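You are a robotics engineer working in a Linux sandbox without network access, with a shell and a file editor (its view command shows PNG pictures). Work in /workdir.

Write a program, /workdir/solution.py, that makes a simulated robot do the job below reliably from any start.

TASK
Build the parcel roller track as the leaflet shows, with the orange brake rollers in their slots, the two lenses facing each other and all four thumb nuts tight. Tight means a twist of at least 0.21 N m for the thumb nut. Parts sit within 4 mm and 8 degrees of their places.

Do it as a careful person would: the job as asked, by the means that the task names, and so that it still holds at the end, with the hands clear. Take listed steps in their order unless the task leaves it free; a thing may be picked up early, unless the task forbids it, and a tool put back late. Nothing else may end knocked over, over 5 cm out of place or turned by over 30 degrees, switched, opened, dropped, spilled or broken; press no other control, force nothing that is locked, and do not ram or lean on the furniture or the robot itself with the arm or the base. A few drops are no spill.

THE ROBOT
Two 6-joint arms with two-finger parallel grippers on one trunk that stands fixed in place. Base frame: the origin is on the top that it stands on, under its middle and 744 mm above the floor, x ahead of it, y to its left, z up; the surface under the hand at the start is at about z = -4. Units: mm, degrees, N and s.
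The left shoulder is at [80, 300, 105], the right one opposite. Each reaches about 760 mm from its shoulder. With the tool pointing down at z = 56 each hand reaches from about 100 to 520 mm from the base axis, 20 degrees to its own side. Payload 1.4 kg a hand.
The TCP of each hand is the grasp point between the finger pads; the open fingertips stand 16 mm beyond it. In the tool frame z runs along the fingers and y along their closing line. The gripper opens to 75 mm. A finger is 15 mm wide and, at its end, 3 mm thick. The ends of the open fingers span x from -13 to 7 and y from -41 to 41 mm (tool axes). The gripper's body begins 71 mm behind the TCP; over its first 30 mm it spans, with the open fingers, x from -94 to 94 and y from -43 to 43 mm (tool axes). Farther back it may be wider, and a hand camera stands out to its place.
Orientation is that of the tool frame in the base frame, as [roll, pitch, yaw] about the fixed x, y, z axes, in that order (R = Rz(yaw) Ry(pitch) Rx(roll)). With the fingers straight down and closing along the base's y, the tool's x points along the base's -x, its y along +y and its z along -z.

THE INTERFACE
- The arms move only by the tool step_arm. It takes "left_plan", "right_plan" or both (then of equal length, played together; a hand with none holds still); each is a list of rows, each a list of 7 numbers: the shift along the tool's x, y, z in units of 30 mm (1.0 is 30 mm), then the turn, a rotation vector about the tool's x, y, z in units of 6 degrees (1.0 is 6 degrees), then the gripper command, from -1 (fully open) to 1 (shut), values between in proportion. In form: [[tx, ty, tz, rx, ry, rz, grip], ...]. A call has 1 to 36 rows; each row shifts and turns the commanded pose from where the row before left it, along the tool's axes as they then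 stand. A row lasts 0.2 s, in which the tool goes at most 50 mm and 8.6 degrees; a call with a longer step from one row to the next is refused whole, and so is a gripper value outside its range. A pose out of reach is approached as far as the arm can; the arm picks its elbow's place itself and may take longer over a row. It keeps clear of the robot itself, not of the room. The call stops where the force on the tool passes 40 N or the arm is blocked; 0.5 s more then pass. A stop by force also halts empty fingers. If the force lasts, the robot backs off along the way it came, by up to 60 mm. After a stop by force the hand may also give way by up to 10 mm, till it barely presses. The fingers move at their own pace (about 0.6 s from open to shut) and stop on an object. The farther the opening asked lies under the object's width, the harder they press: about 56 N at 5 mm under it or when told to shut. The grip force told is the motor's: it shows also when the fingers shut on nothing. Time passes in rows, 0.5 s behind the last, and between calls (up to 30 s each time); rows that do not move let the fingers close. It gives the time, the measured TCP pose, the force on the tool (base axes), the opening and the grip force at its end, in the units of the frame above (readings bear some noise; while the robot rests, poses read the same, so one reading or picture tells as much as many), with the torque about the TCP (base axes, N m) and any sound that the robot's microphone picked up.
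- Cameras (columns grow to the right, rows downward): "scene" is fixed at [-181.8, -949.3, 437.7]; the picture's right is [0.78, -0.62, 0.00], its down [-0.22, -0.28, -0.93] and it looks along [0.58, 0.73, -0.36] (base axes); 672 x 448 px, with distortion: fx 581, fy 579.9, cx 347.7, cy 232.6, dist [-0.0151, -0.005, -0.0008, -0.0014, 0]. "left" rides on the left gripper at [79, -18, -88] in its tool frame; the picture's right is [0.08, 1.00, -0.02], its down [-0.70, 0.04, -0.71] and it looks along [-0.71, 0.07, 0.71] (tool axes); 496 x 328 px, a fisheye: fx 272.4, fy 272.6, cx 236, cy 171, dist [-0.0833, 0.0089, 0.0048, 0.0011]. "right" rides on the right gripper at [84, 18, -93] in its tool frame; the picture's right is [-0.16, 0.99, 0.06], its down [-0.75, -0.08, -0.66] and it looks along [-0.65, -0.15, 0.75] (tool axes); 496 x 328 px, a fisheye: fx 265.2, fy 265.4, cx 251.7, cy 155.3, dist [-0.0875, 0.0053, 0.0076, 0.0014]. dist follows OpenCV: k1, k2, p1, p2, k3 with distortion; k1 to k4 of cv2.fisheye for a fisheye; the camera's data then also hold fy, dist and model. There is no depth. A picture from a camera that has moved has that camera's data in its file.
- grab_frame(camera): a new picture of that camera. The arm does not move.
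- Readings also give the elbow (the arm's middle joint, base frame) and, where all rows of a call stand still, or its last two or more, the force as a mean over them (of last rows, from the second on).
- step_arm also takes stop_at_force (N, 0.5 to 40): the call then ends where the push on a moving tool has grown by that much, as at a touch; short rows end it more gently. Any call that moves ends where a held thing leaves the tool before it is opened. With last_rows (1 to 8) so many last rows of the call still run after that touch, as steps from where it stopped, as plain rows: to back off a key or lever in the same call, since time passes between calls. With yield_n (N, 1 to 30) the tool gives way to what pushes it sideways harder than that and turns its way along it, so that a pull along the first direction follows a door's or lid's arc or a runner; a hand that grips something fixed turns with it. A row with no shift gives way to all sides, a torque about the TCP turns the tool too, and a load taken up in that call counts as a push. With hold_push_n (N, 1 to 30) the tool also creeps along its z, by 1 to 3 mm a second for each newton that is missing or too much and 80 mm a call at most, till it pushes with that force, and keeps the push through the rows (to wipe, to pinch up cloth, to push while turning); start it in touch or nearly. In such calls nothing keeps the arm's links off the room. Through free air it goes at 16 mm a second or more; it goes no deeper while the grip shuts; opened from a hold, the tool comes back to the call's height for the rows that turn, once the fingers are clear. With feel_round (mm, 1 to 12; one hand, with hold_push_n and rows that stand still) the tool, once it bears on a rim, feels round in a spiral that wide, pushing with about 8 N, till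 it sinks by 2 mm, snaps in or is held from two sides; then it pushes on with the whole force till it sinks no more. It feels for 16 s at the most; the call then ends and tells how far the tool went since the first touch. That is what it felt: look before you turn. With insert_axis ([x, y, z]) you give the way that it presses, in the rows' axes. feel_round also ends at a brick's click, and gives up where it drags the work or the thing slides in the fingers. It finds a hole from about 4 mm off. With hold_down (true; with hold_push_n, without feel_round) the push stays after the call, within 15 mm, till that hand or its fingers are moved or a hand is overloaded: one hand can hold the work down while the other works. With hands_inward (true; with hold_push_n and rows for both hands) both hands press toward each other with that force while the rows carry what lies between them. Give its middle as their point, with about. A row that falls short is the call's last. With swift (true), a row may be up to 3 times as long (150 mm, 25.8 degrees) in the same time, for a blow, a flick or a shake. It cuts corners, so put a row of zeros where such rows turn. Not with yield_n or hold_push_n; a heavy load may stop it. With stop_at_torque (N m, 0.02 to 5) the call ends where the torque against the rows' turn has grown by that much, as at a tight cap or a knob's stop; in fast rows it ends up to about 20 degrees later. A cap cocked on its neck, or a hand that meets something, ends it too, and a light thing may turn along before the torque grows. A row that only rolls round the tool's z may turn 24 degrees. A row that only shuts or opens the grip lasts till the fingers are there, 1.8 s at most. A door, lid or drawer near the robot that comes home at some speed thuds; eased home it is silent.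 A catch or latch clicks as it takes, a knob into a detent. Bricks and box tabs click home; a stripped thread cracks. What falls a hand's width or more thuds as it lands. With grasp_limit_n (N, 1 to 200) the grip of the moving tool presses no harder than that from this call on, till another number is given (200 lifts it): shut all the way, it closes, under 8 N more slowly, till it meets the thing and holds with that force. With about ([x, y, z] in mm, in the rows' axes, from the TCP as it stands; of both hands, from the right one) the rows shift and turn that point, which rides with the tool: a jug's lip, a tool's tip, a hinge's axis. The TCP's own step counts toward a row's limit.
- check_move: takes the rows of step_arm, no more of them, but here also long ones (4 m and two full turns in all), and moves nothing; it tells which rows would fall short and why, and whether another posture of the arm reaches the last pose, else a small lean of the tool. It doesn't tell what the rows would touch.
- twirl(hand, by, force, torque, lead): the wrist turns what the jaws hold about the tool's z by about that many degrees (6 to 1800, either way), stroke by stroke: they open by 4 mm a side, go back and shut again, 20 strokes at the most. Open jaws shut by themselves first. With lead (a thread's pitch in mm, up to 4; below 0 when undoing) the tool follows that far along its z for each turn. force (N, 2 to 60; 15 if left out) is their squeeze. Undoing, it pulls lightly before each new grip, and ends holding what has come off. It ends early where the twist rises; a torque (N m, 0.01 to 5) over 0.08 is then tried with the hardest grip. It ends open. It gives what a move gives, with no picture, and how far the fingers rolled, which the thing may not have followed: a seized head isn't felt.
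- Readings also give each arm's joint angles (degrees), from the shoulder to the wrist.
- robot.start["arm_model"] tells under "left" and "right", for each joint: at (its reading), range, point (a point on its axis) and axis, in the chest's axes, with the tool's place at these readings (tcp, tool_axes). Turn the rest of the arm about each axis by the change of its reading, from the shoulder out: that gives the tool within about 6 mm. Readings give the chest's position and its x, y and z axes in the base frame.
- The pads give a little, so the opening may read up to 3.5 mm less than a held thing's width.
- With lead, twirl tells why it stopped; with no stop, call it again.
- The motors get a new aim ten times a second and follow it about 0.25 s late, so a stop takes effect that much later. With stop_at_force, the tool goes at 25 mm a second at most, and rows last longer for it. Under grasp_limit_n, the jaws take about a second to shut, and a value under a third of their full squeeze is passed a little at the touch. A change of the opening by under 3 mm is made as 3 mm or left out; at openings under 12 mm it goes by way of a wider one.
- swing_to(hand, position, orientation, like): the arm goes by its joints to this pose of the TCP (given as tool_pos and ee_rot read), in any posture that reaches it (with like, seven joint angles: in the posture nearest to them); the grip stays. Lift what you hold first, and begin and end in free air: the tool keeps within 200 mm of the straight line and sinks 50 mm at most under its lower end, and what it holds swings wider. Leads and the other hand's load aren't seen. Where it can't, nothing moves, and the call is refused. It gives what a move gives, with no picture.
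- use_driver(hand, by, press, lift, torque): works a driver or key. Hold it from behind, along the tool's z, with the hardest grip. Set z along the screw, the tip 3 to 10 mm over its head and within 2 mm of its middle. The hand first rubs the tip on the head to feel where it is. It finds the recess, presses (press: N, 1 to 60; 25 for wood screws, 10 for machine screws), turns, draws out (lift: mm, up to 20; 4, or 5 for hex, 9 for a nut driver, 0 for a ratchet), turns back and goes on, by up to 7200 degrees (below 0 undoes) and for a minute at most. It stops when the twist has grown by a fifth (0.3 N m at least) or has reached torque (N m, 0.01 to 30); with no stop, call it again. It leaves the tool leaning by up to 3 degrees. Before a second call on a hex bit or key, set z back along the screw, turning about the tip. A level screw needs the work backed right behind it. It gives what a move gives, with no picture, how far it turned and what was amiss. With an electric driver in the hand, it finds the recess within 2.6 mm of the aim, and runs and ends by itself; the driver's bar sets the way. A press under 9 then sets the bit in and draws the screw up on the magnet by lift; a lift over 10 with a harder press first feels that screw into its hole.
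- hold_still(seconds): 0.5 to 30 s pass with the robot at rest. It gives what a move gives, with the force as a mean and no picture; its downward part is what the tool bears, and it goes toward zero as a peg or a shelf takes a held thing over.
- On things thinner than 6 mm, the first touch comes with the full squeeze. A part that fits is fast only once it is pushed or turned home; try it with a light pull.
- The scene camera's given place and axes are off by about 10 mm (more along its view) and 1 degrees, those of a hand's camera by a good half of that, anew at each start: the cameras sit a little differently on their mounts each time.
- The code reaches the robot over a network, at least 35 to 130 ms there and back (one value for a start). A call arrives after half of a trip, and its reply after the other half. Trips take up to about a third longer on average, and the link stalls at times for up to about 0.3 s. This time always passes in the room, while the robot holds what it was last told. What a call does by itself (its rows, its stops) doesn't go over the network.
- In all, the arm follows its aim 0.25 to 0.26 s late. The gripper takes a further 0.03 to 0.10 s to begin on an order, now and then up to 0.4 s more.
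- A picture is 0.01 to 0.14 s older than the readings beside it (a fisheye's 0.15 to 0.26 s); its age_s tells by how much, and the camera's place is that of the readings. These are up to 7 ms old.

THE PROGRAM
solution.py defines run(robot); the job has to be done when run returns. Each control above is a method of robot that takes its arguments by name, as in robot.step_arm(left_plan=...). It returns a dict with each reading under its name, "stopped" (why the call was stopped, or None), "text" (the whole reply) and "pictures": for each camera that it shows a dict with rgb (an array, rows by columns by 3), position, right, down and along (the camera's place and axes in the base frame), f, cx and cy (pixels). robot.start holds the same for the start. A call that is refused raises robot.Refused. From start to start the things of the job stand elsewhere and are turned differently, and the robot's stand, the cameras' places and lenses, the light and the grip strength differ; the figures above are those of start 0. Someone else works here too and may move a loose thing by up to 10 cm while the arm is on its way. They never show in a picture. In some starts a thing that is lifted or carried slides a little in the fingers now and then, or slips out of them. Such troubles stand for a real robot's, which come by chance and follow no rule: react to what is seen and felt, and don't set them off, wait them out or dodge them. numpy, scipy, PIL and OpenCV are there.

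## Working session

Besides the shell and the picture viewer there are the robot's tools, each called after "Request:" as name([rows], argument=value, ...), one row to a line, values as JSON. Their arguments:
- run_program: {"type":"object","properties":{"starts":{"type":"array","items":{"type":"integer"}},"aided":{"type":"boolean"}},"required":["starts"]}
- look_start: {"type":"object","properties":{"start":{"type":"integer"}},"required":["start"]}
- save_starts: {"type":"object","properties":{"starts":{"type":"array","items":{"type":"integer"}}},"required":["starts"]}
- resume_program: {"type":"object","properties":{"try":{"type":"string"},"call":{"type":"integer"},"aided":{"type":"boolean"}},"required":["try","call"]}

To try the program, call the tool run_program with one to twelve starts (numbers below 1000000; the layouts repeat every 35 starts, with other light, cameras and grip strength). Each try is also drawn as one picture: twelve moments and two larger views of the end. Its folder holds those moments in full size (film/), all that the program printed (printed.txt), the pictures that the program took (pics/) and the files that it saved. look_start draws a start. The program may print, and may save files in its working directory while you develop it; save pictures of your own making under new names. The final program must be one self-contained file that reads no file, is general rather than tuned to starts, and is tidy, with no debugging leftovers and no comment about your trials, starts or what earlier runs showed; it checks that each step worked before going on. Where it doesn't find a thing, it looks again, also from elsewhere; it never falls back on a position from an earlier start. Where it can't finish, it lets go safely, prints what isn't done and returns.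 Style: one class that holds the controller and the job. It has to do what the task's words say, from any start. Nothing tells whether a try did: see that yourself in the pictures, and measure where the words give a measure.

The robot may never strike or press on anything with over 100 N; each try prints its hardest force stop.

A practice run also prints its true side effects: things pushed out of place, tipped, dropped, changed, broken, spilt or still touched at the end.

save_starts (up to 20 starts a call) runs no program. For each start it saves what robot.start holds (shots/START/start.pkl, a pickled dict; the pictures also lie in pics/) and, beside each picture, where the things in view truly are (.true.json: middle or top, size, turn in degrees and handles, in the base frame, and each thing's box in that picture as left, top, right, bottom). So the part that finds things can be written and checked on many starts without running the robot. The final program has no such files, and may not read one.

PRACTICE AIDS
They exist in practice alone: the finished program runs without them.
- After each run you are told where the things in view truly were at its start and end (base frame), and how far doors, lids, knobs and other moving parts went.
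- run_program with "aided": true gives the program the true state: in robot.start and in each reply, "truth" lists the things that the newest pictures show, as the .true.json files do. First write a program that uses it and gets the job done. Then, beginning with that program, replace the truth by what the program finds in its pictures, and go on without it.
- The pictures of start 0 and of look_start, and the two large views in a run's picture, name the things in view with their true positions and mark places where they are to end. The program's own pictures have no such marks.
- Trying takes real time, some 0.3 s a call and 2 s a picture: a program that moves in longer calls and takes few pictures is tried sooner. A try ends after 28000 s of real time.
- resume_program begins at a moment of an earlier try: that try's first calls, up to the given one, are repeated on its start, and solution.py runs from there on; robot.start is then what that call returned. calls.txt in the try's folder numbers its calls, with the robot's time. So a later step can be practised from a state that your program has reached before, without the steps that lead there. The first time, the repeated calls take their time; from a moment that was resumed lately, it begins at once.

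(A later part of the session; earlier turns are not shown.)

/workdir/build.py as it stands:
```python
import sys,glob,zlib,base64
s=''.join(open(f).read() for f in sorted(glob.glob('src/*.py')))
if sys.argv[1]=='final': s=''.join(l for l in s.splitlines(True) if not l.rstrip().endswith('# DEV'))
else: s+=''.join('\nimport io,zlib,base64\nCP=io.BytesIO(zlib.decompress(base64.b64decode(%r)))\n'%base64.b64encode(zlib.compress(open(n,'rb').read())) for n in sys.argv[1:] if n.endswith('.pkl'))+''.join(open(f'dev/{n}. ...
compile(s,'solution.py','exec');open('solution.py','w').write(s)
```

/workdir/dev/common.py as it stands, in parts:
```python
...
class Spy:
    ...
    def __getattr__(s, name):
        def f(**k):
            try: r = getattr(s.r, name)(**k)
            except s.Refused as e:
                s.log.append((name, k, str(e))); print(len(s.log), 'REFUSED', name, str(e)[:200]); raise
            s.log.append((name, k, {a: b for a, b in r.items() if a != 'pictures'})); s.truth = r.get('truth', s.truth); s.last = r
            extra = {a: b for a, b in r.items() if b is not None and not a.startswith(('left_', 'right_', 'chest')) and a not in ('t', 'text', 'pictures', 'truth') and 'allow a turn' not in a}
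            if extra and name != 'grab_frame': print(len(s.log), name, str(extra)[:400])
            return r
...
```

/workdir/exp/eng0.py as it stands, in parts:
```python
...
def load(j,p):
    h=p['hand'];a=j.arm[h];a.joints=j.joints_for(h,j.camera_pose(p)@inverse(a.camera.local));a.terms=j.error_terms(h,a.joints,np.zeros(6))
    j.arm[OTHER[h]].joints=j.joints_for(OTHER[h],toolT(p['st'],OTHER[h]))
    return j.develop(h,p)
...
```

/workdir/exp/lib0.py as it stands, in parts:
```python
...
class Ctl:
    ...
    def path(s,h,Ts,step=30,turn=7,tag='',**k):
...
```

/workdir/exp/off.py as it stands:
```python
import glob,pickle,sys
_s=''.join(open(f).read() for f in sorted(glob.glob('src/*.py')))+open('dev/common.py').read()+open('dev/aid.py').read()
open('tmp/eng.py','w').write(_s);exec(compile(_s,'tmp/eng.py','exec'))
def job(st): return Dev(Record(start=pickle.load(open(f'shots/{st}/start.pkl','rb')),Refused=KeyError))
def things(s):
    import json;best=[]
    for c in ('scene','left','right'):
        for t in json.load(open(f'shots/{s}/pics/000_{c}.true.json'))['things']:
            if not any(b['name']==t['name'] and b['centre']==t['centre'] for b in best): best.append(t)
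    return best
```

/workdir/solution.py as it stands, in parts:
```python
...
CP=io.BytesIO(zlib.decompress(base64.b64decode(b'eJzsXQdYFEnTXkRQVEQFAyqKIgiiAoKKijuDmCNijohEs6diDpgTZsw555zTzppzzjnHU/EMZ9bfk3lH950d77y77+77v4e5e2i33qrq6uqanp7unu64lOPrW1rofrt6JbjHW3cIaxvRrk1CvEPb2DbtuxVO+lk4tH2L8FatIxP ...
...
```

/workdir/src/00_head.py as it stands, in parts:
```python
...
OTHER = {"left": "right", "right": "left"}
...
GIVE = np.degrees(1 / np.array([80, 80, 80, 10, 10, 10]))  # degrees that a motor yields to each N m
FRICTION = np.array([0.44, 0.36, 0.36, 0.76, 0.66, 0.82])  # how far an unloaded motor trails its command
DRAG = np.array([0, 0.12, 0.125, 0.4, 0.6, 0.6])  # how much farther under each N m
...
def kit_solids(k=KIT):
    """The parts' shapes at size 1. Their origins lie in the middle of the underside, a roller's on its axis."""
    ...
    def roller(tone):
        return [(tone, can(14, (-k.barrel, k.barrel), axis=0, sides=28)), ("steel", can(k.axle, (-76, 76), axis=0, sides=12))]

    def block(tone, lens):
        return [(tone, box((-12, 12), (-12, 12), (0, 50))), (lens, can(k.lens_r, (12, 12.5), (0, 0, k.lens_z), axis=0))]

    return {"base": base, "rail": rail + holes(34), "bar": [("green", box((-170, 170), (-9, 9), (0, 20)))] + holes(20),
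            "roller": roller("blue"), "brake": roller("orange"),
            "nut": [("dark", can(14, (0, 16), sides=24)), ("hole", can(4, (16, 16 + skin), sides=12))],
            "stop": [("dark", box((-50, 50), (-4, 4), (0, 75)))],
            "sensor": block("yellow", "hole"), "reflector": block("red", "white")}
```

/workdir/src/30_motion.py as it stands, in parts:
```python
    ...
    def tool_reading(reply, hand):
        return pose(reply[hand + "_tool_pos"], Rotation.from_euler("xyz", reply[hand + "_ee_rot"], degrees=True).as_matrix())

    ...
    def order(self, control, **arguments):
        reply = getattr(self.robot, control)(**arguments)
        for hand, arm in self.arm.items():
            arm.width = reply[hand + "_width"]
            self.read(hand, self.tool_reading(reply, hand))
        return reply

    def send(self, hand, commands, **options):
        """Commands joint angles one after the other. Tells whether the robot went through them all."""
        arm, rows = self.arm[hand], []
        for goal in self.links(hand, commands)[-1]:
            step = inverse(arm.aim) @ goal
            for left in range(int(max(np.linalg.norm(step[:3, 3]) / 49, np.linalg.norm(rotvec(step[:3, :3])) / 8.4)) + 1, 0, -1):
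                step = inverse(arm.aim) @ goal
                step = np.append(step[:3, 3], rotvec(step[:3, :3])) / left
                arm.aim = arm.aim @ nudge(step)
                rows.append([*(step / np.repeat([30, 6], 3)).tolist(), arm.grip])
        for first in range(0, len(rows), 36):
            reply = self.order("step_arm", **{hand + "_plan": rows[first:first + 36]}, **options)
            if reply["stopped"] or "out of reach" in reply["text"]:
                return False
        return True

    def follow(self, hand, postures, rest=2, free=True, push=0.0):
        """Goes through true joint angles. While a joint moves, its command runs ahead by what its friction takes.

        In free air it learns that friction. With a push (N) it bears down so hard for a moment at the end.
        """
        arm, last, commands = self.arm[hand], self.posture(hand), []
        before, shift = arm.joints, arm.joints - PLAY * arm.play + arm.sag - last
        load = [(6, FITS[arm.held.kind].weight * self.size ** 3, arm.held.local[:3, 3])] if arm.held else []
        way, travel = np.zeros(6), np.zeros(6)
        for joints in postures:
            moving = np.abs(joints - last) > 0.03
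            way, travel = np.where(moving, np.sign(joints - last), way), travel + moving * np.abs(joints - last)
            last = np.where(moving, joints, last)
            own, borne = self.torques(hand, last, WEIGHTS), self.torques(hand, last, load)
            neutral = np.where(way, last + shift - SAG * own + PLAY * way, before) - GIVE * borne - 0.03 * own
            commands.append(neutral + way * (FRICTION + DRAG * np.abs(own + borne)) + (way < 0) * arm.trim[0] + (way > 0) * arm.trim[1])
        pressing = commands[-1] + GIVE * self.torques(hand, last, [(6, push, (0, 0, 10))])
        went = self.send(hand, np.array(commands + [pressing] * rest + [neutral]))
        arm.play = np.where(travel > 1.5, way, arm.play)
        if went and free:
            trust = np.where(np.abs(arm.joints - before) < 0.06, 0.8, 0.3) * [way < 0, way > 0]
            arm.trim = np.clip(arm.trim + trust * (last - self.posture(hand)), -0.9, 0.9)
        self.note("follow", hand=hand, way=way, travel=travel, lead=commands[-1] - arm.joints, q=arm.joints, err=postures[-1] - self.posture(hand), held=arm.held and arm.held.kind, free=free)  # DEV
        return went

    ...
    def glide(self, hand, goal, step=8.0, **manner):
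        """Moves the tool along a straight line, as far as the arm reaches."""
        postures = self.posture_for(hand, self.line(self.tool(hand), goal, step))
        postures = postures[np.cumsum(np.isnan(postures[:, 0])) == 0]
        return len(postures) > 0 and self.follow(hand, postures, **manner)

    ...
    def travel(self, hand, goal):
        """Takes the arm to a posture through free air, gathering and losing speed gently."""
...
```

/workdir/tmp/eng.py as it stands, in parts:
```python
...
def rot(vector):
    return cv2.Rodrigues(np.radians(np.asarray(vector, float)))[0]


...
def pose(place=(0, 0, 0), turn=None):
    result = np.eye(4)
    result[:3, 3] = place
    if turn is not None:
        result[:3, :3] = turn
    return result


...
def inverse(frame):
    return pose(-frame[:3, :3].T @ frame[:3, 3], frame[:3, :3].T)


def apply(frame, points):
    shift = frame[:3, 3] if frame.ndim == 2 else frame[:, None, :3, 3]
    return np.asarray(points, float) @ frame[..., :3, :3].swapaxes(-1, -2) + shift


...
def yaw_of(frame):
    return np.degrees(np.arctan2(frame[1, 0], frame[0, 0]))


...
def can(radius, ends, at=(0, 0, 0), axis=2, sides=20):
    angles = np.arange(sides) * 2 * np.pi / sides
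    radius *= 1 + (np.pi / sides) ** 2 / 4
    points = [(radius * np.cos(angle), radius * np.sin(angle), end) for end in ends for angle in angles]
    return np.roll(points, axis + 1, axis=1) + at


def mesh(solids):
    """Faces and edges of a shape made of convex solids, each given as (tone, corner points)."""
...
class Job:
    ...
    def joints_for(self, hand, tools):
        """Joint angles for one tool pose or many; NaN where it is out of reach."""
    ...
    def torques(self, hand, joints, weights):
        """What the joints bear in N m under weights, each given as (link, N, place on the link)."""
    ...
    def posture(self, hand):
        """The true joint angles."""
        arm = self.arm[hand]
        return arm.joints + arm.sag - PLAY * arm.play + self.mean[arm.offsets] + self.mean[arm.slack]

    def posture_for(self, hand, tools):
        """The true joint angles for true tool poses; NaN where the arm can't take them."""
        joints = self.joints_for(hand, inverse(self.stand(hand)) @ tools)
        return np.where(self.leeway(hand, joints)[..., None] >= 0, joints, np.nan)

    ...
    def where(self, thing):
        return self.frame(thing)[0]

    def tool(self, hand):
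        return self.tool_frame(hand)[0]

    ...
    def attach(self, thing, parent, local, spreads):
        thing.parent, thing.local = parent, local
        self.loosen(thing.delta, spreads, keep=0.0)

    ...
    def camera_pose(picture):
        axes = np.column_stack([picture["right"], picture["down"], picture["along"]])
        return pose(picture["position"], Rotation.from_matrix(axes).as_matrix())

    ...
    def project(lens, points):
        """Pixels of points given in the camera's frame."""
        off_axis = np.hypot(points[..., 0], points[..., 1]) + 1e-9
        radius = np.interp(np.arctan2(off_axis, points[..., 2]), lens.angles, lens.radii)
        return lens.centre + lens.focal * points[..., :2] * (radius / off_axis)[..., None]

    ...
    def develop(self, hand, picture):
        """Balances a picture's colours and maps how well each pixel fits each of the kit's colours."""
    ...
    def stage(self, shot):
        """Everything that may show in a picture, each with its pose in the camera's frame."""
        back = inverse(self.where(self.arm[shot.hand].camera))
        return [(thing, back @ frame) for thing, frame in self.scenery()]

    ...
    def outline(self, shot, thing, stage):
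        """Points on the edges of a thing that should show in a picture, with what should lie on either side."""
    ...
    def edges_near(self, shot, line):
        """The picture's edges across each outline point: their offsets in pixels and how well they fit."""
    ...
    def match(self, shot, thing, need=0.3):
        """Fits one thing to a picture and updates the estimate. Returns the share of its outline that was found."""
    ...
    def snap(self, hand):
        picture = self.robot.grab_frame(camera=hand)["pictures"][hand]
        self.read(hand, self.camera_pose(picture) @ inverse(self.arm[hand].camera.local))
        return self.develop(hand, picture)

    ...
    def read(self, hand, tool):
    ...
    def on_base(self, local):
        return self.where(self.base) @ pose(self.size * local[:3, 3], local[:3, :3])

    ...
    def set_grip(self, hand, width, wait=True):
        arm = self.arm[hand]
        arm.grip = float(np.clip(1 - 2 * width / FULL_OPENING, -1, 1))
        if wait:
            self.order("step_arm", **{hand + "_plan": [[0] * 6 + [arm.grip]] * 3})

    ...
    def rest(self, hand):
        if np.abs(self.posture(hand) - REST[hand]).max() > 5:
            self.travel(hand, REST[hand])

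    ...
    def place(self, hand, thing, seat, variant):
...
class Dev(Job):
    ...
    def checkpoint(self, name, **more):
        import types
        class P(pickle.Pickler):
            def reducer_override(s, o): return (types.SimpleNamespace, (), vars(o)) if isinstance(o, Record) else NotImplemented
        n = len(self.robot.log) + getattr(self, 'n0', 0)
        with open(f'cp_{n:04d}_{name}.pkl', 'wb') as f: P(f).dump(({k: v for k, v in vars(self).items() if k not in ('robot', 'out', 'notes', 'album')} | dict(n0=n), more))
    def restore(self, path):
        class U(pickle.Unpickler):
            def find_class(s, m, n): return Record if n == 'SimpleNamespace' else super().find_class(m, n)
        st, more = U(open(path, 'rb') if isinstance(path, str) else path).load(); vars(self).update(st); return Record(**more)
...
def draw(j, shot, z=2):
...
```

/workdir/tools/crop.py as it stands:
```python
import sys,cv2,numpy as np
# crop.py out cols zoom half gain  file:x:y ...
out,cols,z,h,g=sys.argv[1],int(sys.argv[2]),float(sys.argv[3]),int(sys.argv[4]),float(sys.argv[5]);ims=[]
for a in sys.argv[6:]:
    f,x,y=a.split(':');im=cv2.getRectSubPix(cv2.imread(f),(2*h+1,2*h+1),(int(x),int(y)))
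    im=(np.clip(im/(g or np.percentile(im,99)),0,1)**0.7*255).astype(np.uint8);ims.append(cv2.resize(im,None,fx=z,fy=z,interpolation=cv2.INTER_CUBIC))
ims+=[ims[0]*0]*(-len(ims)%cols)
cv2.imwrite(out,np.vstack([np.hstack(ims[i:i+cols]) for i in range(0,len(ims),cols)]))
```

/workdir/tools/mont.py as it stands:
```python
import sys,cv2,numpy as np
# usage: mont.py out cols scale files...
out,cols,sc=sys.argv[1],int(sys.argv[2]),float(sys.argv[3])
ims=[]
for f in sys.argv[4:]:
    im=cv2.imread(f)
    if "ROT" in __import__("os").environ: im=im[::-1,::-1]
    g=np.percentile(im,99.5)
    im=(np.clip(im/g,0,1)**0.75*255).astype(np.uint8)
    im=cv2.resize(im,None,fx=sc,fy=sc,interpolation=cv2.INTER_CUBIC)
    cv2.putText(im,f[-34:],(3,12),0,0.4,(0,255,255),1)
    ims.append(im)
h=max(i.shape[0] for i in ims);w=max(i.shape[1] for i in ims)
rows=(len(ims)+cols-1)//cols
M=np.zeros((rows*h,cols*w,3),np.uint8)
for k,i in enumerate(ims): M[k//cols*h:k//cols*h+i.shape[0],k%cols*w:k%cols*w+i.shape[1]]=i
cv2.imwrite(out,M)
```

View /workdir/tmp/m.png

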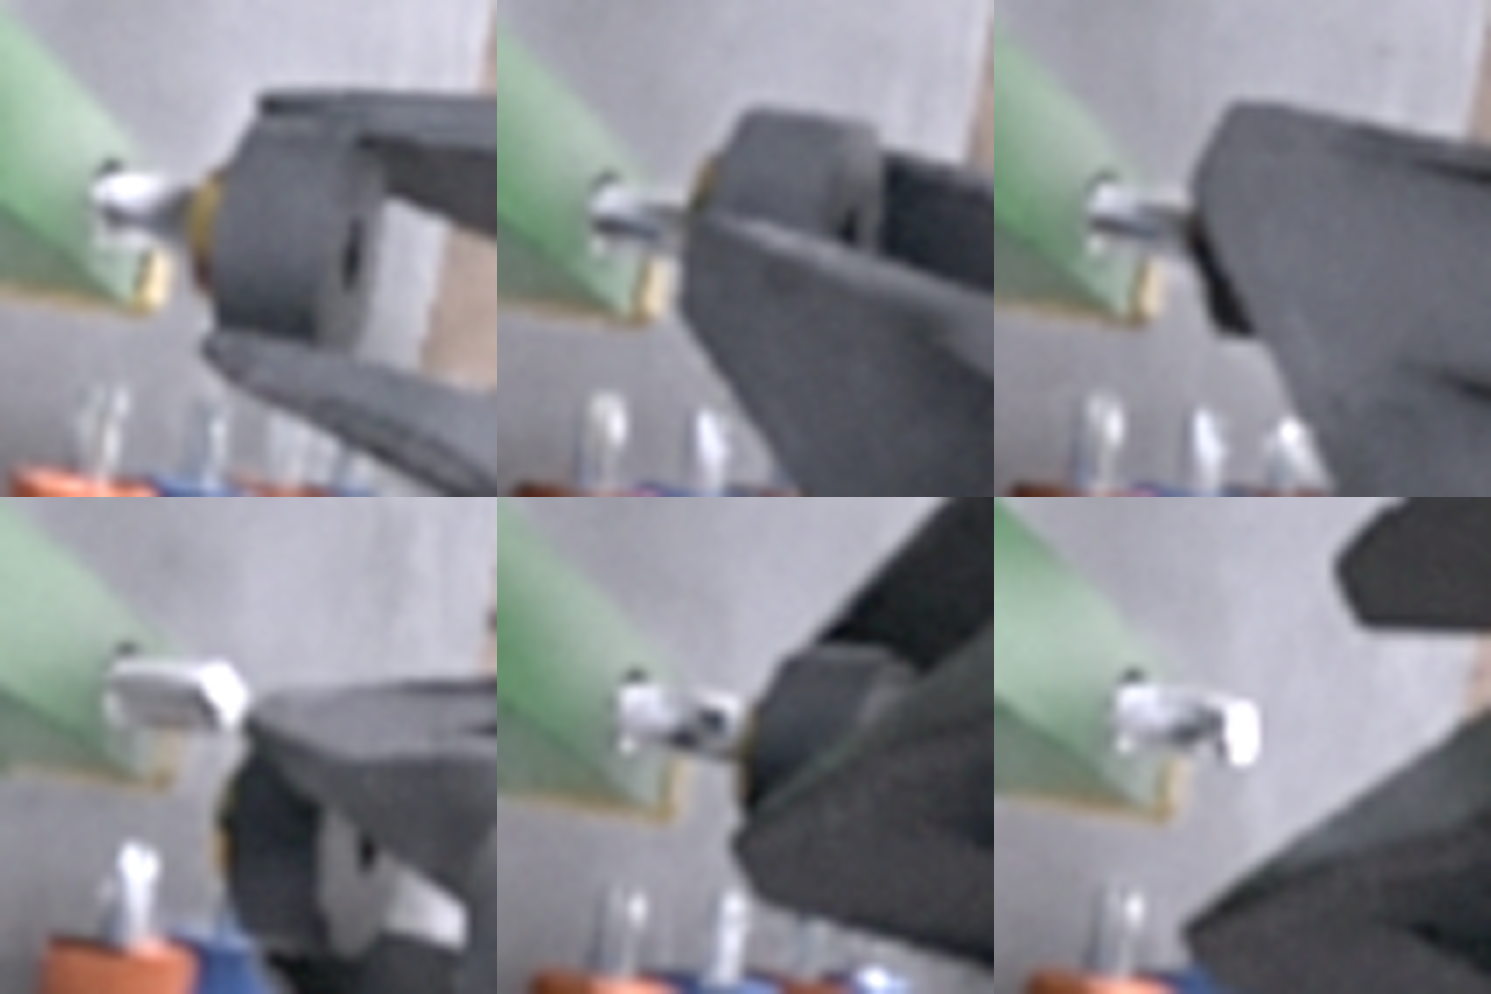

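```bash
cd /workdir; cat runs/012_start28/pics/192_left.json | head -c 700; cat >> exp/off.py <<'E'
def load_pic(path):
    import json;d=json.load(open(path.replace('.png','.json')));d=d.get('camera_data',d);d['rgb']=cv2.imread(path)[...,::-1];return d
def shot_of(j,path,width=None):
    h='left' if 'left' in path else 'right';p=load_pic(path)
    if width is not None:j.arm[h].width=width
    j.read(h,j.camera_pose(p)@inverse(j.arm[h].camera.local));return j.develop(h,p)
E
cat > exp/t8.py <<'E'
from off import *
from scipy.optimize import least_squares
j=job(28);c=j.restore('runs/012_start28/cp_0163_nut.pkl');p=c.p
def ring(R,z,n=12,a=0): t=np.radians(a)+np.arange(n)*2*np.pi/n;return np.c_[R*np.cos(t),R*np.sin(t),np.full(n,z)]
def M(R,z0,rh): return mesh([('dark',np.vstack([ring(R,z0),ring(R,16)])),('hole',can(rh,(16,16.1),sides=12))])
ims=[]
for f in ('190','192'):
    sh=shot_of(j,f'runs/012_start28/pics/{f}_left.png',43)
    p.mesh=M(13.7,5,4.2);j.attach(p,None,pose([170,272,0]),[2,2,0,0,0,0]);print(j.match(sh,p),j.mean[p.delta]);xy=j.where(p)[:2,3]
    best=[]
    for a0 in (0,7,15,22):
        x=np.array([*xy,a0,13.7,5,4.2])
        def setx(x): p.mesh=M(*x[3:]);j.attach(p,None,pose([*x[:2],0],rot([0,0,x[2]])),[0]*6)
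        for it in range(5):
            setx(x);L=j.outline(sh,p,j.stage(sh));fd,ft=j.edges_near(sh,L);w=ft*np.exp(-.5*(fd/1.5)**2);d=(w*fd).sum(1)/(w.sum(1)+1e-9);w=w.sum(1)
            A,B=p.mesh.corners[L.edges[:,0]],p.mesh.corners[L.edges[:,1]];loc=apply(inverse(L.frame),L.points)/j.size;t=((loc-A)*(B-A)).sum(1)/((B-A)**2).sum(1)
            def res(x):
                setx(x);F=inverse(j.where(j.arm['left'].camera))@j.where(p);A,B=p.mesh.corners[L.edges[:,0]],p.mesh.corners[L.edges[:,1]]
                return w*(((j.project(sh.lens,apply(F,j.size*(A+(B-A)*t[:,None])))-L.pixels)*L.normals).sum(1)-d)
            r=least_squares(res,x,diff_step=None);x=r.x
        best.append((r.cost/w.sum(),x));print(f,a0,x,r.cost/w.sum(),w.mean())
    setx(min(best,key=lambda b:b[0])[1]);im=draw(j,sh,8);cc=(L.pixels.mean(0)*8).astype(int);ims.append(im[cc[1]-320:cc[1]+320,cc[0]-320:cc[0]+320])
cv2.imwrite('tmp/m.png',np.hstack(ims))
E
python3 exp/t8.py
```

```text
{"position": [144.1, 330.1, 136.3], "right": [0.89, 0.4545, 0.0363], "down": [0.3747, -0.7744, 0.51], "along": [0.2599, -0.4402, -0.8594], "f": 255.1, "cx": 238.9, "cy": 165.8, "fy": 255.3, "dist": [-0.0719, 0.0075, -0.0002, 0.0007], "model": "fisheye", "age_s": 0.187}0.7312870311733356 [-0.55  1.03  0.    0.    0.    0.  ]
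190 0 [169.59 272.82  -3.84  13.93   3.32   4.13] 0.01838503088925711 0.696785502919072
190 7 [169.61 272.78  -3.18  13.9    3.06   4.13] 0.017900492690196508 0.6888104279569459
190 15 [169.63 272.78  24.05  13.91   2.95   4.1 ] 0.022801095255812056 0.700298494976798
190 22 [169.62 272.8   26.64  13.93   3.21   4.12] 0.01938296570622216 0.6965926102115008
0.806102296735076 [-0.03  1.08  0.    0.    0.    0.  ]
192 0 [170.13 272.87  -3.3   13.95   3.82   4.18] 0.023932737632697095 0.7877862944230918
192 7 [170.13 272.84  -2.55  13.94   3.76   4.13] 0.031336075021452636 0.7731368552498769
192 15 [170.13 272.86  25.41  13.95   3.82   4.18] 0.027024952028988032 0.7933721717861494
192 22 [170.14 272.86  26.43  13.94   3.76   4.16] 0.030819701409640705 0.7636831226689574
```

View /workdir/tmp/m.png

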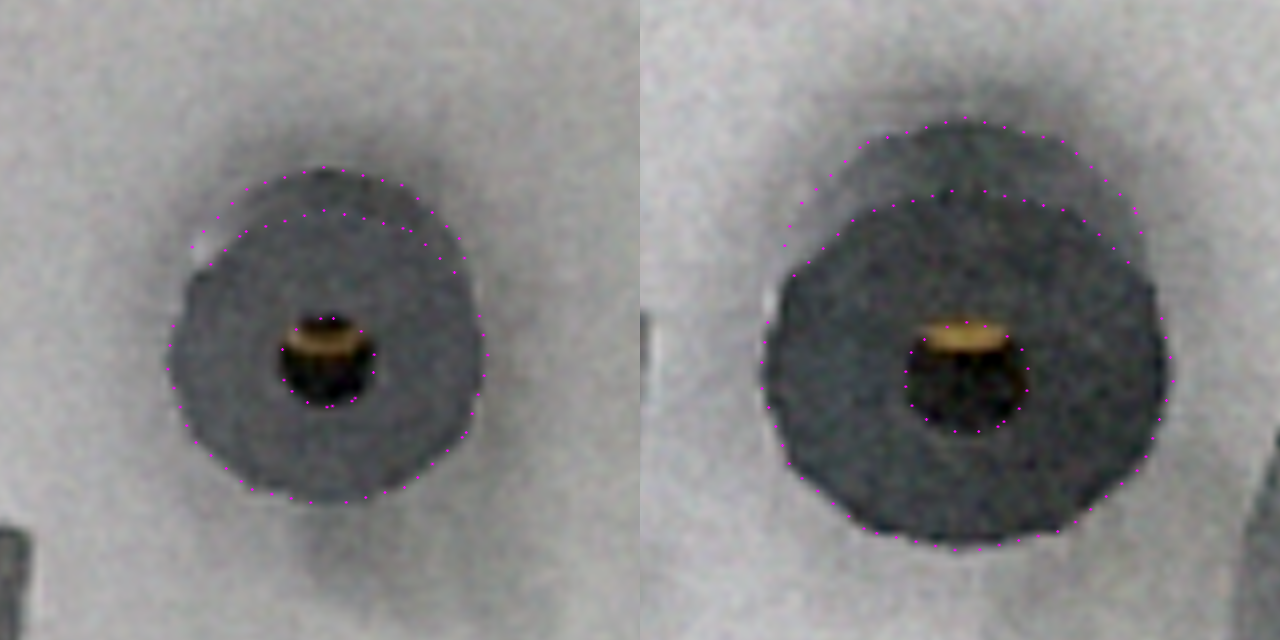

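```bash
cd /workdir; python3 - <<'E'
s=open('src/00_head.py').read()
s=s.replace('''"nut": [("dark", can(14, (0, 16), sides=24)), ("hole", can(4, (16, 16 + skin), sides=12))],''','''"nut": [("dark", can(13.65, (4, 16), sides=24)), ("hole", can(4.15, (16, 16 + skin), sides=12)),
                    ("shank", can(7.5, (0, 4), sides=12))],''')
open('src/00_head.py','w').write(s)
s=open('src/30_motion.py').read()
s=s.replace('''            commands.append(neutral + way * (FRICTION + DRAG * np.abs(own + borne)) + (way < 0) * arm.trim[0] + (way > 0) * arm.trim[1])
        pressing = commands[-1] + GIVE * self.torques(hand, last, [(6, push, (0, 0, 10))])
        went = self.send(hand, np.array(commands + [pressing] * rest + [neutral]))
''','''            lead = way * (FRICTION + DRAG * np.abs(own + borne)) + (way < 0) * arm.trim[0] + (way > 0) * arm.trim[1]
            commands.append(neutral + lead + GIVE * self.torques(hand, last, [(6, push, (0, 0, 10))]))
        went = self.send(hand, np.array(commands + commands[-1:] * rest + [neutral]))
''')
open('src/30_motion.py','w').write(s)
E
cat > dev/e4.py <<'E'
def main(j):
    c=j.restore(CP);h=c.b.hand;o=OTHER[h];p=c.p;s=c.s
    j.meshes['nut']=p.mesh=mesh(kit_solids()['nut']);j.attach(p,h,p.local,[1,1,1,.7,.7,0])
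    S=j.on_base(s.local);top=S[:3,3]+[0,0,15]
    aim,show0=j.place(h,p,s,c.b.variant)
    j.glide(o,pose([0,0,30])@j.tool(o))
    j.travel(o,np.array([31.57,10.17,106.75,36.11,-62.36,1.69]));j.snap(o)
    def show(w):
        T=j.tool(h);r=j.robot.last
        print(len(j.robot.log),w,(j.where(p)[:3,3]-S[:3,3]),'q6 %.1f'%j.posture(h)[5],r.get(h+'_torque'),r.get(h+'_ft_force'),j.arm[h].width)
    show('in');j.glide(h,aim(9),step=3,free=False,push=3);show('in2');j.snap(o);j.checkpoint('tw',**vars(c))
    T0=j.tool(h)
    def turn(a,b,push):
        dz=j.tool(h)[2,3]-T0[2,3]
        tools=np.array([pose(S[:3,3]+[0,0,dz],rot([0,0,-x]))@pose(-S[:3,3])@T0 for x in np.linspace(a,b,int(abs(b-a)/6)+2)[1:]])
        j.follow(h,j.posture_for(h,tools),free=False,push=push);show('turn %d'%b)
    for a in range(0,200,50):
        turn(a,a+50,3);j.snap(o)
    j.set_grip(h,50);show('open');j.snap(o);j.snap(h)
    for k in range(3):
        turn(200,0,0);j.set_grip(h,0);show('shut')
        turn(0,200,2);j.set_grip(h,50);j.snap(o)
    j.checkpoint('tw',**vars(c))
E
python3 build.py aid e4 runs/012_start28/cp_0163_nut.pkl
```

```text
(no output)
```

Request:
resume_program(try="012_start28", call=163, aided=true)

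```text
start 28: the program ran to its end; ended at 423 s after 54 calls; force stops 0; side effects: the hand isn't clear of rk rail2; picture: runs/016_start28/film.png
truly, at the start (base frame, mm): track base middle [320.0, -7.0, 39.0], turned -99.0 degrees; slotted rail middle [486.0, 200.0, 16.0], turned -101.0 degrees; guide bar middle [538.0, 168.0, 9.0], turned -104.0 degrees; slotted rail middle [415.0, -176.0, 16.0], turned -101.0 degrees; guide bar middle [458.0, -194.0, 9.0], turned -99.0 degrees; roller middle [363.0, 449.0, 19.0], turned -88.0 degrees; roller middle [225.0, -411.0, 19.0], turned -98.0 degrees; roller middle [368.0, 334.0, 19.0], turned -88.0 degrees; roller middle [250.0, -239.0, 19.0], turned -98.0 degrees; brake roller middle [370.0, 276.0, 19.0], turned -88.0 degrees; roller middle [233.0, -354.0, 19.0], turned -98.0 degrees; brake roller middle [365.0, 391.0, 19.0], turned -88.0 degrees; roller middle [242.0, -296.0, 19.0], turned -98.0 degrees; end stop middle [255.0, -502.0, 42.0], turned 90.0 degrees; light sensor middle [414.0, 524.0, 24.0], turned 109.0 degrees; reflector middle [510.0, 418.0, 24.0], turned 81.0 degrees
truly, at the end (base frame, mm): track base middle [322.0, -8.0, 39.0], turned -102.0 degrees; slotted rail middle [486.0, 200.0, 16.0], turned -101.0 degrees; guide bar middle [538.0, 168.0, 9.0], turned -104.0 degrees; slotted rail middle [255.0, 6.0, 29.0], turned -102.0 degrees; guide bar middle [255.0, 5.0, 56.0], turned -102.0 degrees; roller middle [363.0, 449.0, 19.0], turned -88.0 degrees; roller middle [225.0, -411.0, 19.0], turned -98.0 degrees; roller middle [368.0, 334.0, 19.0], turned -88.0 degrees; roller middle [250.0, -239.0, 19.0], turned -98.0 degrees; brake roller middle [370.0, 276.0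, 19.0], turned -88.0 degrees; roller middle [233.0, -354.0, 19.0], turned -98.0 degrees; brake roller middle [365.0, 391.0, 19.0], turned -88.0 degrees; roller middle [242.0, -296.0, 19.0], turned -98.0 degrees; end stop middle [284.0, -190.0, 49.0], turned 78.0 degrees; light sensor middle [414.0, 524.0, 24.0], turned 109.0 degrees; reflector middle [428.0, 157.0, 65.0], turned -102.0 degrees
22 in [ 0.32  0.14 11.02] q6 -100.0 None None 25.1
23 in2 [ 0.14 -0.28  8.05] q6 -100.6 [-0.33, -0.49, 0.04] [-2.4, 1.1, 0.2] 25.1
25 turn 50 [-0.51 -0.38  8.1 ] q6 -53.3 [-0.02, 0.0, 0.02] [-0.5, -0.1, 1.4] 25.1
27 turn 100 [-1.34  0.13  8.01] q6 -11.5 [-0.03, 0.07, -0.01] [-0.1, 0.2, -0.9] 25.1
29 turn 150 [-0.84  0.59  7.56] q6 28.6 [-0.06, -0.38, -0.01] [-0.7, -0.4, 0.6] 25.1
31 step_arm {'left hand out of reach, approached as far as the arm can': 'row 2 (row 2: the arm would meet the other arm; short by 0.0 mm and 5.0 degrees)'}
31 turn 200 [-0.28  0.11  7.29] q6 34.8 [0.04, 0.1, 0.06] [2.4, -1.0, 3.0] 25.1
33 open [-0.98  0.87  7.55] q6 34.8 [-0.04, 0.03, 0.0] [0.0, 0.5, -0.6] 50.0
36 step_arm {'left hand out of reach, approached as far as the arm can': 'row 31 (row 31: joint 6 at its end (1 is at the shoulder); short by 2.0 mm and 3.0 degrees)'}
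36 turn 0 [3.08 1.06 6.19] q6 -116.0 [0.04, 0.02, -0.02] [0.8, 0.5, 1.4] 50.0
37 shut [0.98 0.69 5.63] q6 -116.9 [0.13, 0.16, 0.01] [1.3, -0.1, 2.3] 25.9
39 turn 200 [ 0.45 -0.56  4.28] q6 58.7 [-0.08, 0.14, 0.01] [0.6, -2.1, 3.6] 25.1
43 turn 0 [3.02 0.93 1.76] q6 -117.1 [-0.01, 0.02, -0.07] [1.8, 1.3, 1.1] 50.1
44 shut [0.85 1.16 1.63] q6 -117.1 [-0.01, 0.0, 0.01] [0.2, 0.0, 0.6] 26.7
46 turn 200 [ 0.31 -0.75  0.29] q6 58.4 [-0.06, -0.12, 0.02] [-1.2, -0.2, 2.9] 26.6
50 turn 0 [ 3.72  0.39 -2.75] q6 -116.8 [0.02, 0.0, -0.05] [1.2, 0.3, 0.3] 49.6
51 shut [ 0.78  0.69 -3.17] q6 -116.9 [0.02, 0.05, 0.0] [0.7, 0.5, 1.2] 25.8
52 step_arm {'stopped': 'stopped in row 20 (left hand): the held thing left the tool; the commanded pose is now the measured one', 'stopped in row 20 (left hand)': 'the held thing left the tool; the commanded pose is now the measured one'}
52 turn 200 [32.11  0.14 -4.16] q6 -10.8 [-0.02, -0.01, -0.04] [-0.2, -0.1, 0.7] 0.0
```

```bash
cd /workdir; P=runs/016_start28/pics; cat runs/016_start28/say.txt | cut -c1-200; ls $P/*right.png; python3 tools/mont.py tmp/m0.png 1 1 $(ls $P/*right.png | head -1);python3 tools/crop.py tmp/m.png 5 5 35 140 $(for f in $(ls $P/*right.png); do echo $f:275:105; done)
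```

```text
3 hover [ 0.54  0.98 46.1   0.54  1.15 46.16] sd [0.47 0.47] sh [0.81 0.6 ] [ 0.11  0.05  0.17 -0.06 -0.15  0.  ] 
5 near [ 0.26 -0.01 25.73  0.26 -0.13 25.68] sd [0.39 0.4 ] sh [0.77 0.54] [ 0.02  0.16  0.35  0.04 -0.02  0.  ] 
12 set [ 0.25 -0.14 19.36  0.24 -0.12 19.91] sd [0.36 0.36] sh [0.78 0.61] [-0.03  0.22  0.41  0.08  0.08  0.  ] 
19 in [-0.26 -0.15 10.95 -0.26 -0.29 11.1 ] sd [0.87 0.85] sh [0.78 0.61] [-0.03  0.22  0.41  0.08  0.08  0.  ] [0.6, 0.4, 0.1]
runs/016_start28/pics/221_right.png
runs/016_start28/pics/224_right.png
runs/016_start28/pics/226_right.png
runs/016_start28/pics/228_right.png
runs/016_start28/pics/230_right.png
runs/016_start28/pics/232_right.png
runs/016_start28/pics/234_right.png
runs/016_start28/pics/242_right.png
runs/016_start28/pics/250_right.png
runs/016_start28/pics/257_right.png
```

View /workdir/tmp/m.png

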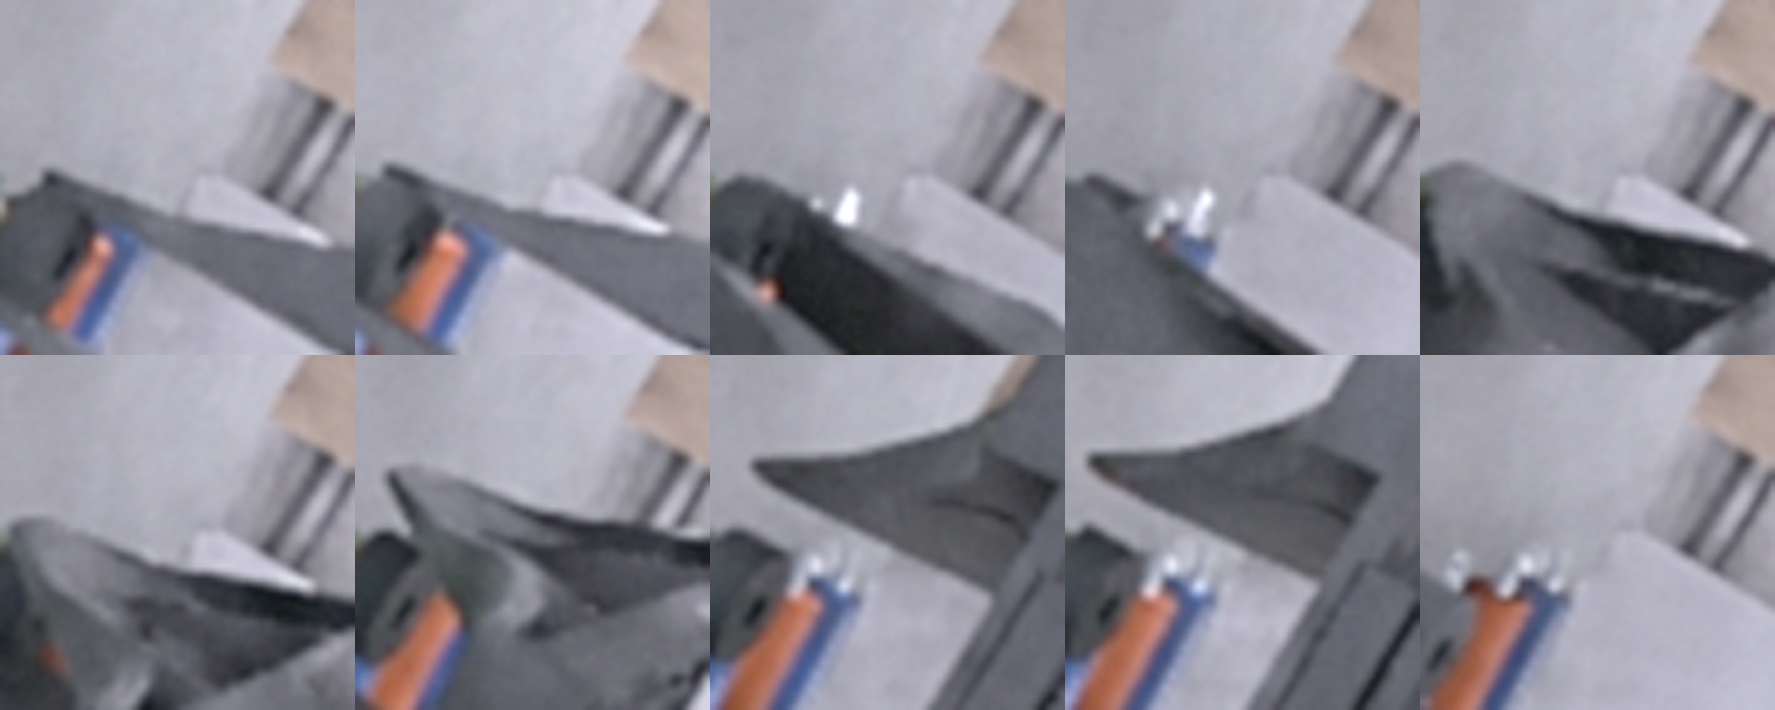

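```bash
cd /workdir; P=runs/016_start28/pics; python3 tools/crop.py tmp/m.png 5 6 27 140 $(for f in $(ls $P/*right.png); do echo $f:238:117; done)
```

```text
(no output)
```

View /workdir/tmp/m.png

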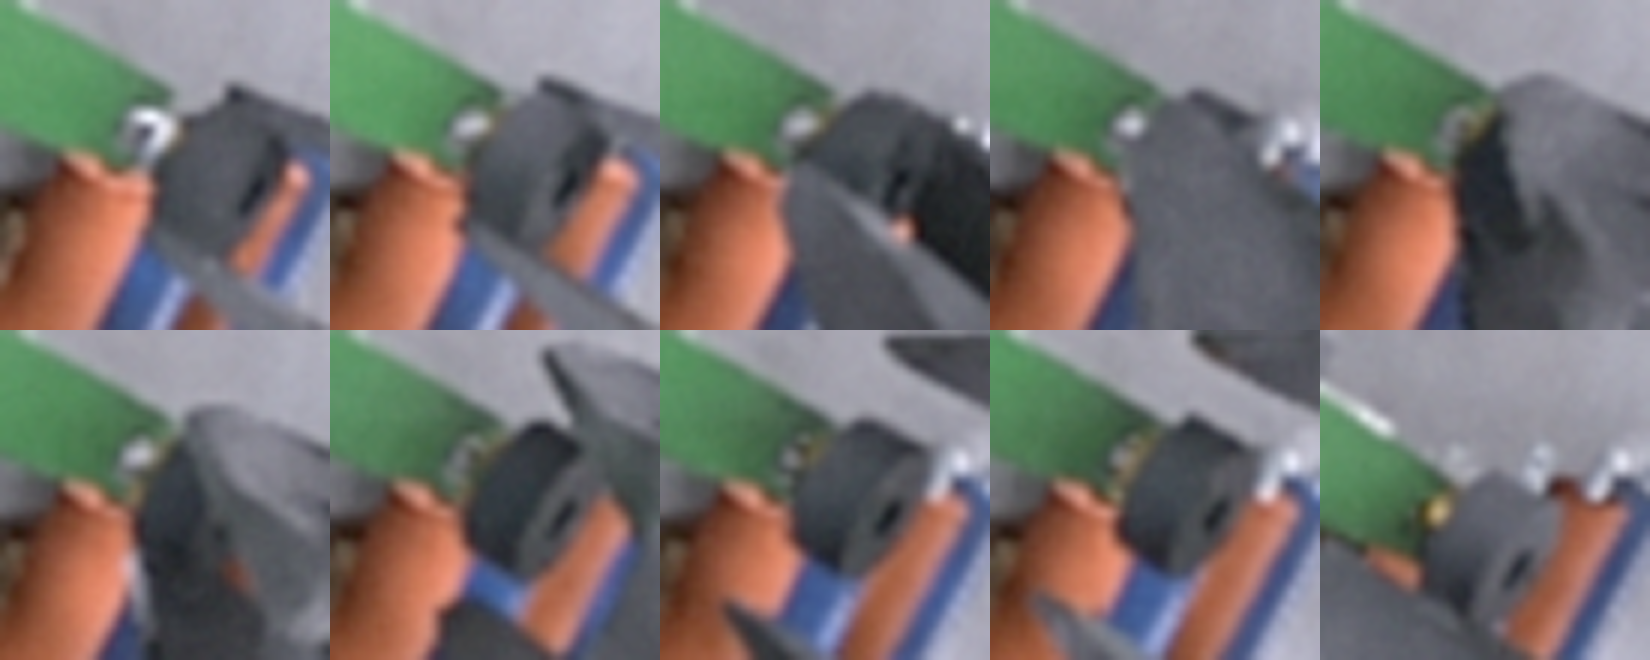

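```bash
cd /workdir; ls runs/016_start28; sed -n '185,189p' runs/016_start28/calls.txt; python3 - <<'E'
s=open('src/30_motion.py').read()
s=s.replace('''            if reply["stopped"] or "out of reach" in reply["text"]:
                return False
''','''            if reply["stopped"] or "out of reach" in reply["text"]:
                if "now the measured one" not in reply["text"]:
                    self.order("swing_to", hand=hand, position=reply[hand + "_tool_pos"], orientation=reply[hand + "_ee_rot"])
                arm.aim = self.tool_reading(reply, hand)
                return False
''')
s=s.replace("free=True, push=0.0):","free=True, push=0.0, **options):").replace("[neutral]))\n","[neutral]), **options)\n")
open('src/30_motion.py','w').write(s)
E
cat > dev/e4.py <<'E'
def main(j):
    c=j.restore(CP);h=c.b.hand;o=OTHER[h];p=c.p;s=c.s;arm=j.arm[h]
    S=j.on_base(s.local);j.rest(o)
    def show(w):
        T=j.tool(h);r=j.robot.last
        print(len(j.robot.log),w,(j.where(p)[:3,3]-S[:3,3]),'yaw %.1f'%((yaw_of(T0)-yaw_of(T)+20)%360-20),r.get(h+'_torque'),r.get(h+'_ft_force'),j.arm[h].width,'lead6 %.2f'%(j.joints_for(h,arm.aim)-arm.joints)[5])
    T0=j.tool(h)
    def path(a,b,dz,st=6): return j.posture_for(h,np.array([pose(S[:3,3]+[0,0,dz],rot([0,0,-x]))@pose(-S[:3,3])@T0 for x in np.linspace(a,b,int(abs(b-a)/st)+2)[1:]]))
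    for k in range(6):
        ok=j.follow(h,path(0,210,-.7*k,2.5),free=False,push=2,stop_at_torque=0.1);show('turn')
        if not ok:break
        j.set_grip(h,45);j.snap(h);j.follow(h,path(210,0,-.7*k-.7));j.snap(h);j.set_grip(h,0)
    j.set_grip(h,45);j.snap(h);a=(yaw_of(T0)-yaw_of(j.tool(h))+20)%360-20;j.follow(h,path(a,60,-.7*k));j.snap(h);j.set_grip(h,0);show('shut');j.checkpoint('tight',**vars(c),T0=T0,dz=-.7*k)
    a=(yaw_of(T0)-yaw_of(j.tool(h))+20)%360-20;shift=arm.joints-j.posture(h);P=path(a,a+30,-.7*k,1.5)
    for q in P:
        j.send(h,(q+shift+np.sign(P[-1]-P[0])*FRICTION)[None]);show('t')
        if abs(j.robot.last[h+'_torque'][2])>0.9:break
    j.follow(h,[j.posture(h)]);j.set_grip(h,45)
E
python3 build.py aid e4 runs/016_start28/cp_0187_tw.pkl
```

```text
calls.txt
cp_0187_tw.pkl
cp_0217_tw.pkl
film
film.png
pics
printed.txt
rec.pkl
say.txt
solution.py
185 352.1 s grab_frame
186 353.8 s step_arm
187 353.8 s grab_frame
188 356.9 s step_arm
189 356.9 s grab_frame
```

Request:
resume_program(try="016_start28", call=187, aided=true)

```text
start 28: the program ran to its end; ended at 387 s after 30 calls; force stops 0; side effects: the hand isn't clear of rk nut2; picture: runs/017_start28/film.png
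truly, at the start (base frame, mm): track base middle [320.0, -7.0, 39.0], turned -99.0 degrees; slotted rail middle [486.0, 200.0, 16.0], turned -101.0 degrees; guide bar middle [538.0, 168.0, 9.0], turned -104.0 degrees; slotted rail middle [415.0, -176.0, 16.0], turned -101.0 degrees; guide bar middle [458.0, -194.0, 9.0], turned -99.0 degrees; roller middle [363.0, 449.0, 19.0], turned -88.0 degrees; roller middle [225.0, -411.0, 19.0], turned -98.0 degrees; roller middle [368.0, 334.0, 19.0], turned -88.0 degrees; roller middle [250.0, -239.0, 19.0], turned -98.0 degrees; brake roller middle [370.0, 276.0, 19.0], turned -88.0 degrees; roller middle [233.0, -354.0, 19.0], turned -98.0 degrees; brake roller middle [365.0, 391.0, 19.0], turned -88.0 degrees; roller middle [242.0, -296.0, 19.0], turned -98.0 degrees; end stop middle [255.0, -502.0, 42.0], turned 90.0 degrees; light sensor middle [414.0, 524.0, 24.0], turned 109.0 degrees; reflector middle [510.0, 418.0, 24.0], turned 81.0 degrees
truly, at the end (base frame, mm): track base middle [320.0, -7.0, 39.0], turned -99.0 degrees; slotted rail middle [486.0, 200.0, 16.0], turned -101.0 degrees; guide bar middle [538.0, 168.0, 9.0], turned -104.0 degrees; slotted rail middle [253.0, 5.0, 29.0], turned -99.0 degrees; guide bar middle [253.0, 3.0, 56.0], turned -99.0 degrees; roller middle [363.0, 449.0, 19.0], turned -88.0 degrees; roller middle [225.0, -411.0, 19.0], turned -98.0 degrees; roller middle [368.0, 334.0, 19.0], turned -88.0 degrees; roller middle [250.0, -239.0, 19.0], turned -98.0 degrees; brake roller middle [370.0, 276.0, 19.0], turned -88.0 degrees; roller middle [233.0, -354.0, 19.0], turned -98.0 degrees; brake roller middle [365.0, 391.0, 19.0], turned -88.0 degrees; roller middle [242.0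, -296.0, 19.0], turned -98.0 degrees; end stop middle [292.0, -190.0, 49.0], turned 81.0 degrees; light sensor middle [414.0, 524.0, 24.0], turned 109.0 degrees; reflector middle [417.0, 164.0, 65.0], turned -100.0 degrees
2 step_arm {'stopped': 'stopped in row 4 (left hand): the torque grew by the amount asked; the commanded pose is now the measured one', 'stopped in row 4 (left hand)': 'the torque grew by the amount asked; the commanded pose is now the measured one'}
2 turn [0.72 0.54 8.06] yaw 4.7 [-0.38, -0.53, -0.06] [0.4, 0.6, 0.7] 25.1 lead6 0.00
7 shut [-0.02  0.18 10.36] yaw 57.9 [0.04, -0.01, 0.05] [0.0, -0.2, -0.2] 25.9 lead6 1.98
8 t [-0.17  0.19 10.25] yaw 58.0 [0.09, 0.05, 0.02] [-0.7, -0.7, -0.2] 25.8 lead6 2.18
9 t [-0.14  0.22 10.25] yaw 58.0 [0.18, -0.01, 0.05] [-1.6, -0.2, -0.8] 25.8 lead6 3.30
10 t [-0.49  0.39 10.09] yaw 58.7 [0.19, 0.09, 0.07] [0.1, -0.7, 3.3] 25.8 lead6 3.80
11 t [-0.78  0.51 10.22] yaw 60.3 [0.28, -0.02, 0.09] [-1.8, 0.2, 0.0] 25.8 lead6 3.59
12 t [-0.77  0.51 10.19] yaw 61.7 [0.12, 0.12, 0.02] [-0.9, 1.5, -0.4] 25.8 lead6 3.63
13 t [-0.87  0.49 10.27] yaw 63.2 [0.33, 0.02, 0.09] [-1.2, -1.0, 1.2] 25.8 lead6 3.51
14 t [-1.23  0.68 10.34] yaw 64.5 [0.21, 0.13, 0.08] [-0.9, 1.3, 0.4] 25.8 lead6 3.67
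15 t [-0.87  0.49 10.22] yaw 66.0 [0.37, 0.02, 0.09] [-1.0, -0.3, 1.3] 25.8 lead6 3.54
16 t [-0.85  0.53 10.16] yaw 67.7 [0.09, -0.09, 0.05] [-1.7, 1.0, 0.8] 25.8 lead6 3.28
17 t [-0.84  0.55 10.24] yaw 68.7 [0.2, 0.11, 0.07] [-0.4, 0.4, -0.5] 25.8 lead6 3.68
18 t [-0.95  0.45 10.21] yaw 70.2 [0.35, 0.0, 0.05] [-1.1, 0.2, 0.7] 25.8 lead6 3.61
19 t [-0.94  0.53 10.23] yaw 72.2 [0.0, -0.11, 0.05] [-2.0, 2.1, -0.2] 25.8 lead6 3.15
20 t [-1.21  0.79 10.32] yaw 73.3 [0.09, 0.11, 0.05] [-0.7, 0.2, -0.5] 25.8 lead6 3.36
21 t [-1.19  0.8  10.3 ] yaw 74.7 [-0.06, 0.03, 0.09] [-1.8, 1.8, 0.4] 25.6 lead6 3.38
22 t [-0.84  0.63 10.16] yaw 76.3 [-0.11, 0.03, 0.05] [-1.2, 1.8, -0.4] 25.6 lead6 3.22
23 t [-0.85  0.63 10.13] yaw 77.7 [-0.12, 0.06, 0.07] [-0.6, 1.2, 0.5] 25.6 lead6 3.21
24 t [-0.87  0.63 10.11] yaw 79.1 [-0.15, 0.04, 0.04] [-1.5, 2.0, -0.2] 25.6 lead6 3.20
25 t [-0.91  0.66 10.16] yaw 80.7 [-0.12, 0.02, 0.06] [-1.5, 2.3, -0.5] 25.6 lead6 3.04
26 t [-0.82  0.66 10.14] yaw 82.1 [-0.12, 0.1, 0.08] [-0.8, 1.4, 0.6] 25.6 lead6 3.02
27 t [-0.84  0.68 10.11] yaw 83.4 [-0.08, 0.1, 0.08] [-1.9, 2.2, 0.3] 25.6 lead6 3.13
28 t [-0.85  0.58 10.08] yaw 84.9 [-0.09, 0.08, 0.07] [-1.6, 0.5, 1.2] 25.5 lead6 3.05
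```

```bash
cd /workdir; python3 - <<'E'
s=open('src/30_motion.py').read()
s=s.replace('''                if "now the measured one" not in reply["text"]:
                    self.order("swing_to", hand=hand, position=reply[hand + "_tool_pos"], orientation=reply[hand + "_ee_rot"])
                arm.aim = self.tool_reading(reply, hand)
                return False
''','''                arm.aim = None
                return False
''')
s=s.replace('''        arm, rows = self.arm[hand], []
''','''        arm, rows = self.arm[hand], []
        if arm.aim is None:  # After a stop the commanded pose is unknown; a swing on the spot sets it anew.
            arm.aim = self.tool_reading(self.reply, hand)
            self.order("swing_to", hand=hand, position=self.reply[hand + "_tool_pos"], orientation=self.reply[hand + "_ee_rot"])
''')
s=s.replace("        reply = getattr(self.robot, control)(**arguments)","        reply = self.reply = getattr(self.robot, control)(**arguments)")
open('src/30_motion.py','w').write(s)
s=open('dev/e4.py').read()
s=s.replace("stop_at_torque=0.1","stop_at_torque=0.3").replace("'lead6 %.2f'%(j.joints_for(h,arm.aim)-arm.joints)[5])","arm.aim is not None and 'lead6 %.2f'%(j.joints_for(h,arm.aim)-arm.joints)[5])")
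s=s.replace("a+30,-.7*k,1.5","a+45,-.7*k,3").replace(">0.9",">0.75")
s+='''    for F in (6,10,15):
        j.order('step_arm',**{h+'_plan':[[0]*6+[1]]*6},grasp_limit_n=F);arm.grip=1
        for i in range(3):
            a=(yaw_of(T0)-yaw_of(j.tool(h))+20)%360-20;P=path(a,a+13,-.7*k,3);j.send(h,P+shift+np.sign(P[-1]-P[0])*FRICTION);show('slip %d %.1f'%(F,j.reply[h+'_grasp_force']))
        j.follow(h,[j.posture(h)]);j.set_grip(h,45)
'''
open('dev/e4.py','w').write(s)
s=open('dev/common.py').read()
s=s.replace("and 'allow a turn' not in a}","and 'allow a turn' not in a and 'stopped in' not in a}")
open('dev/common.py','w').write(s)
E
python3 build.py aid e4 runs/016_start28/cp_0187_tw.pkl
```

```text
(no output)
```

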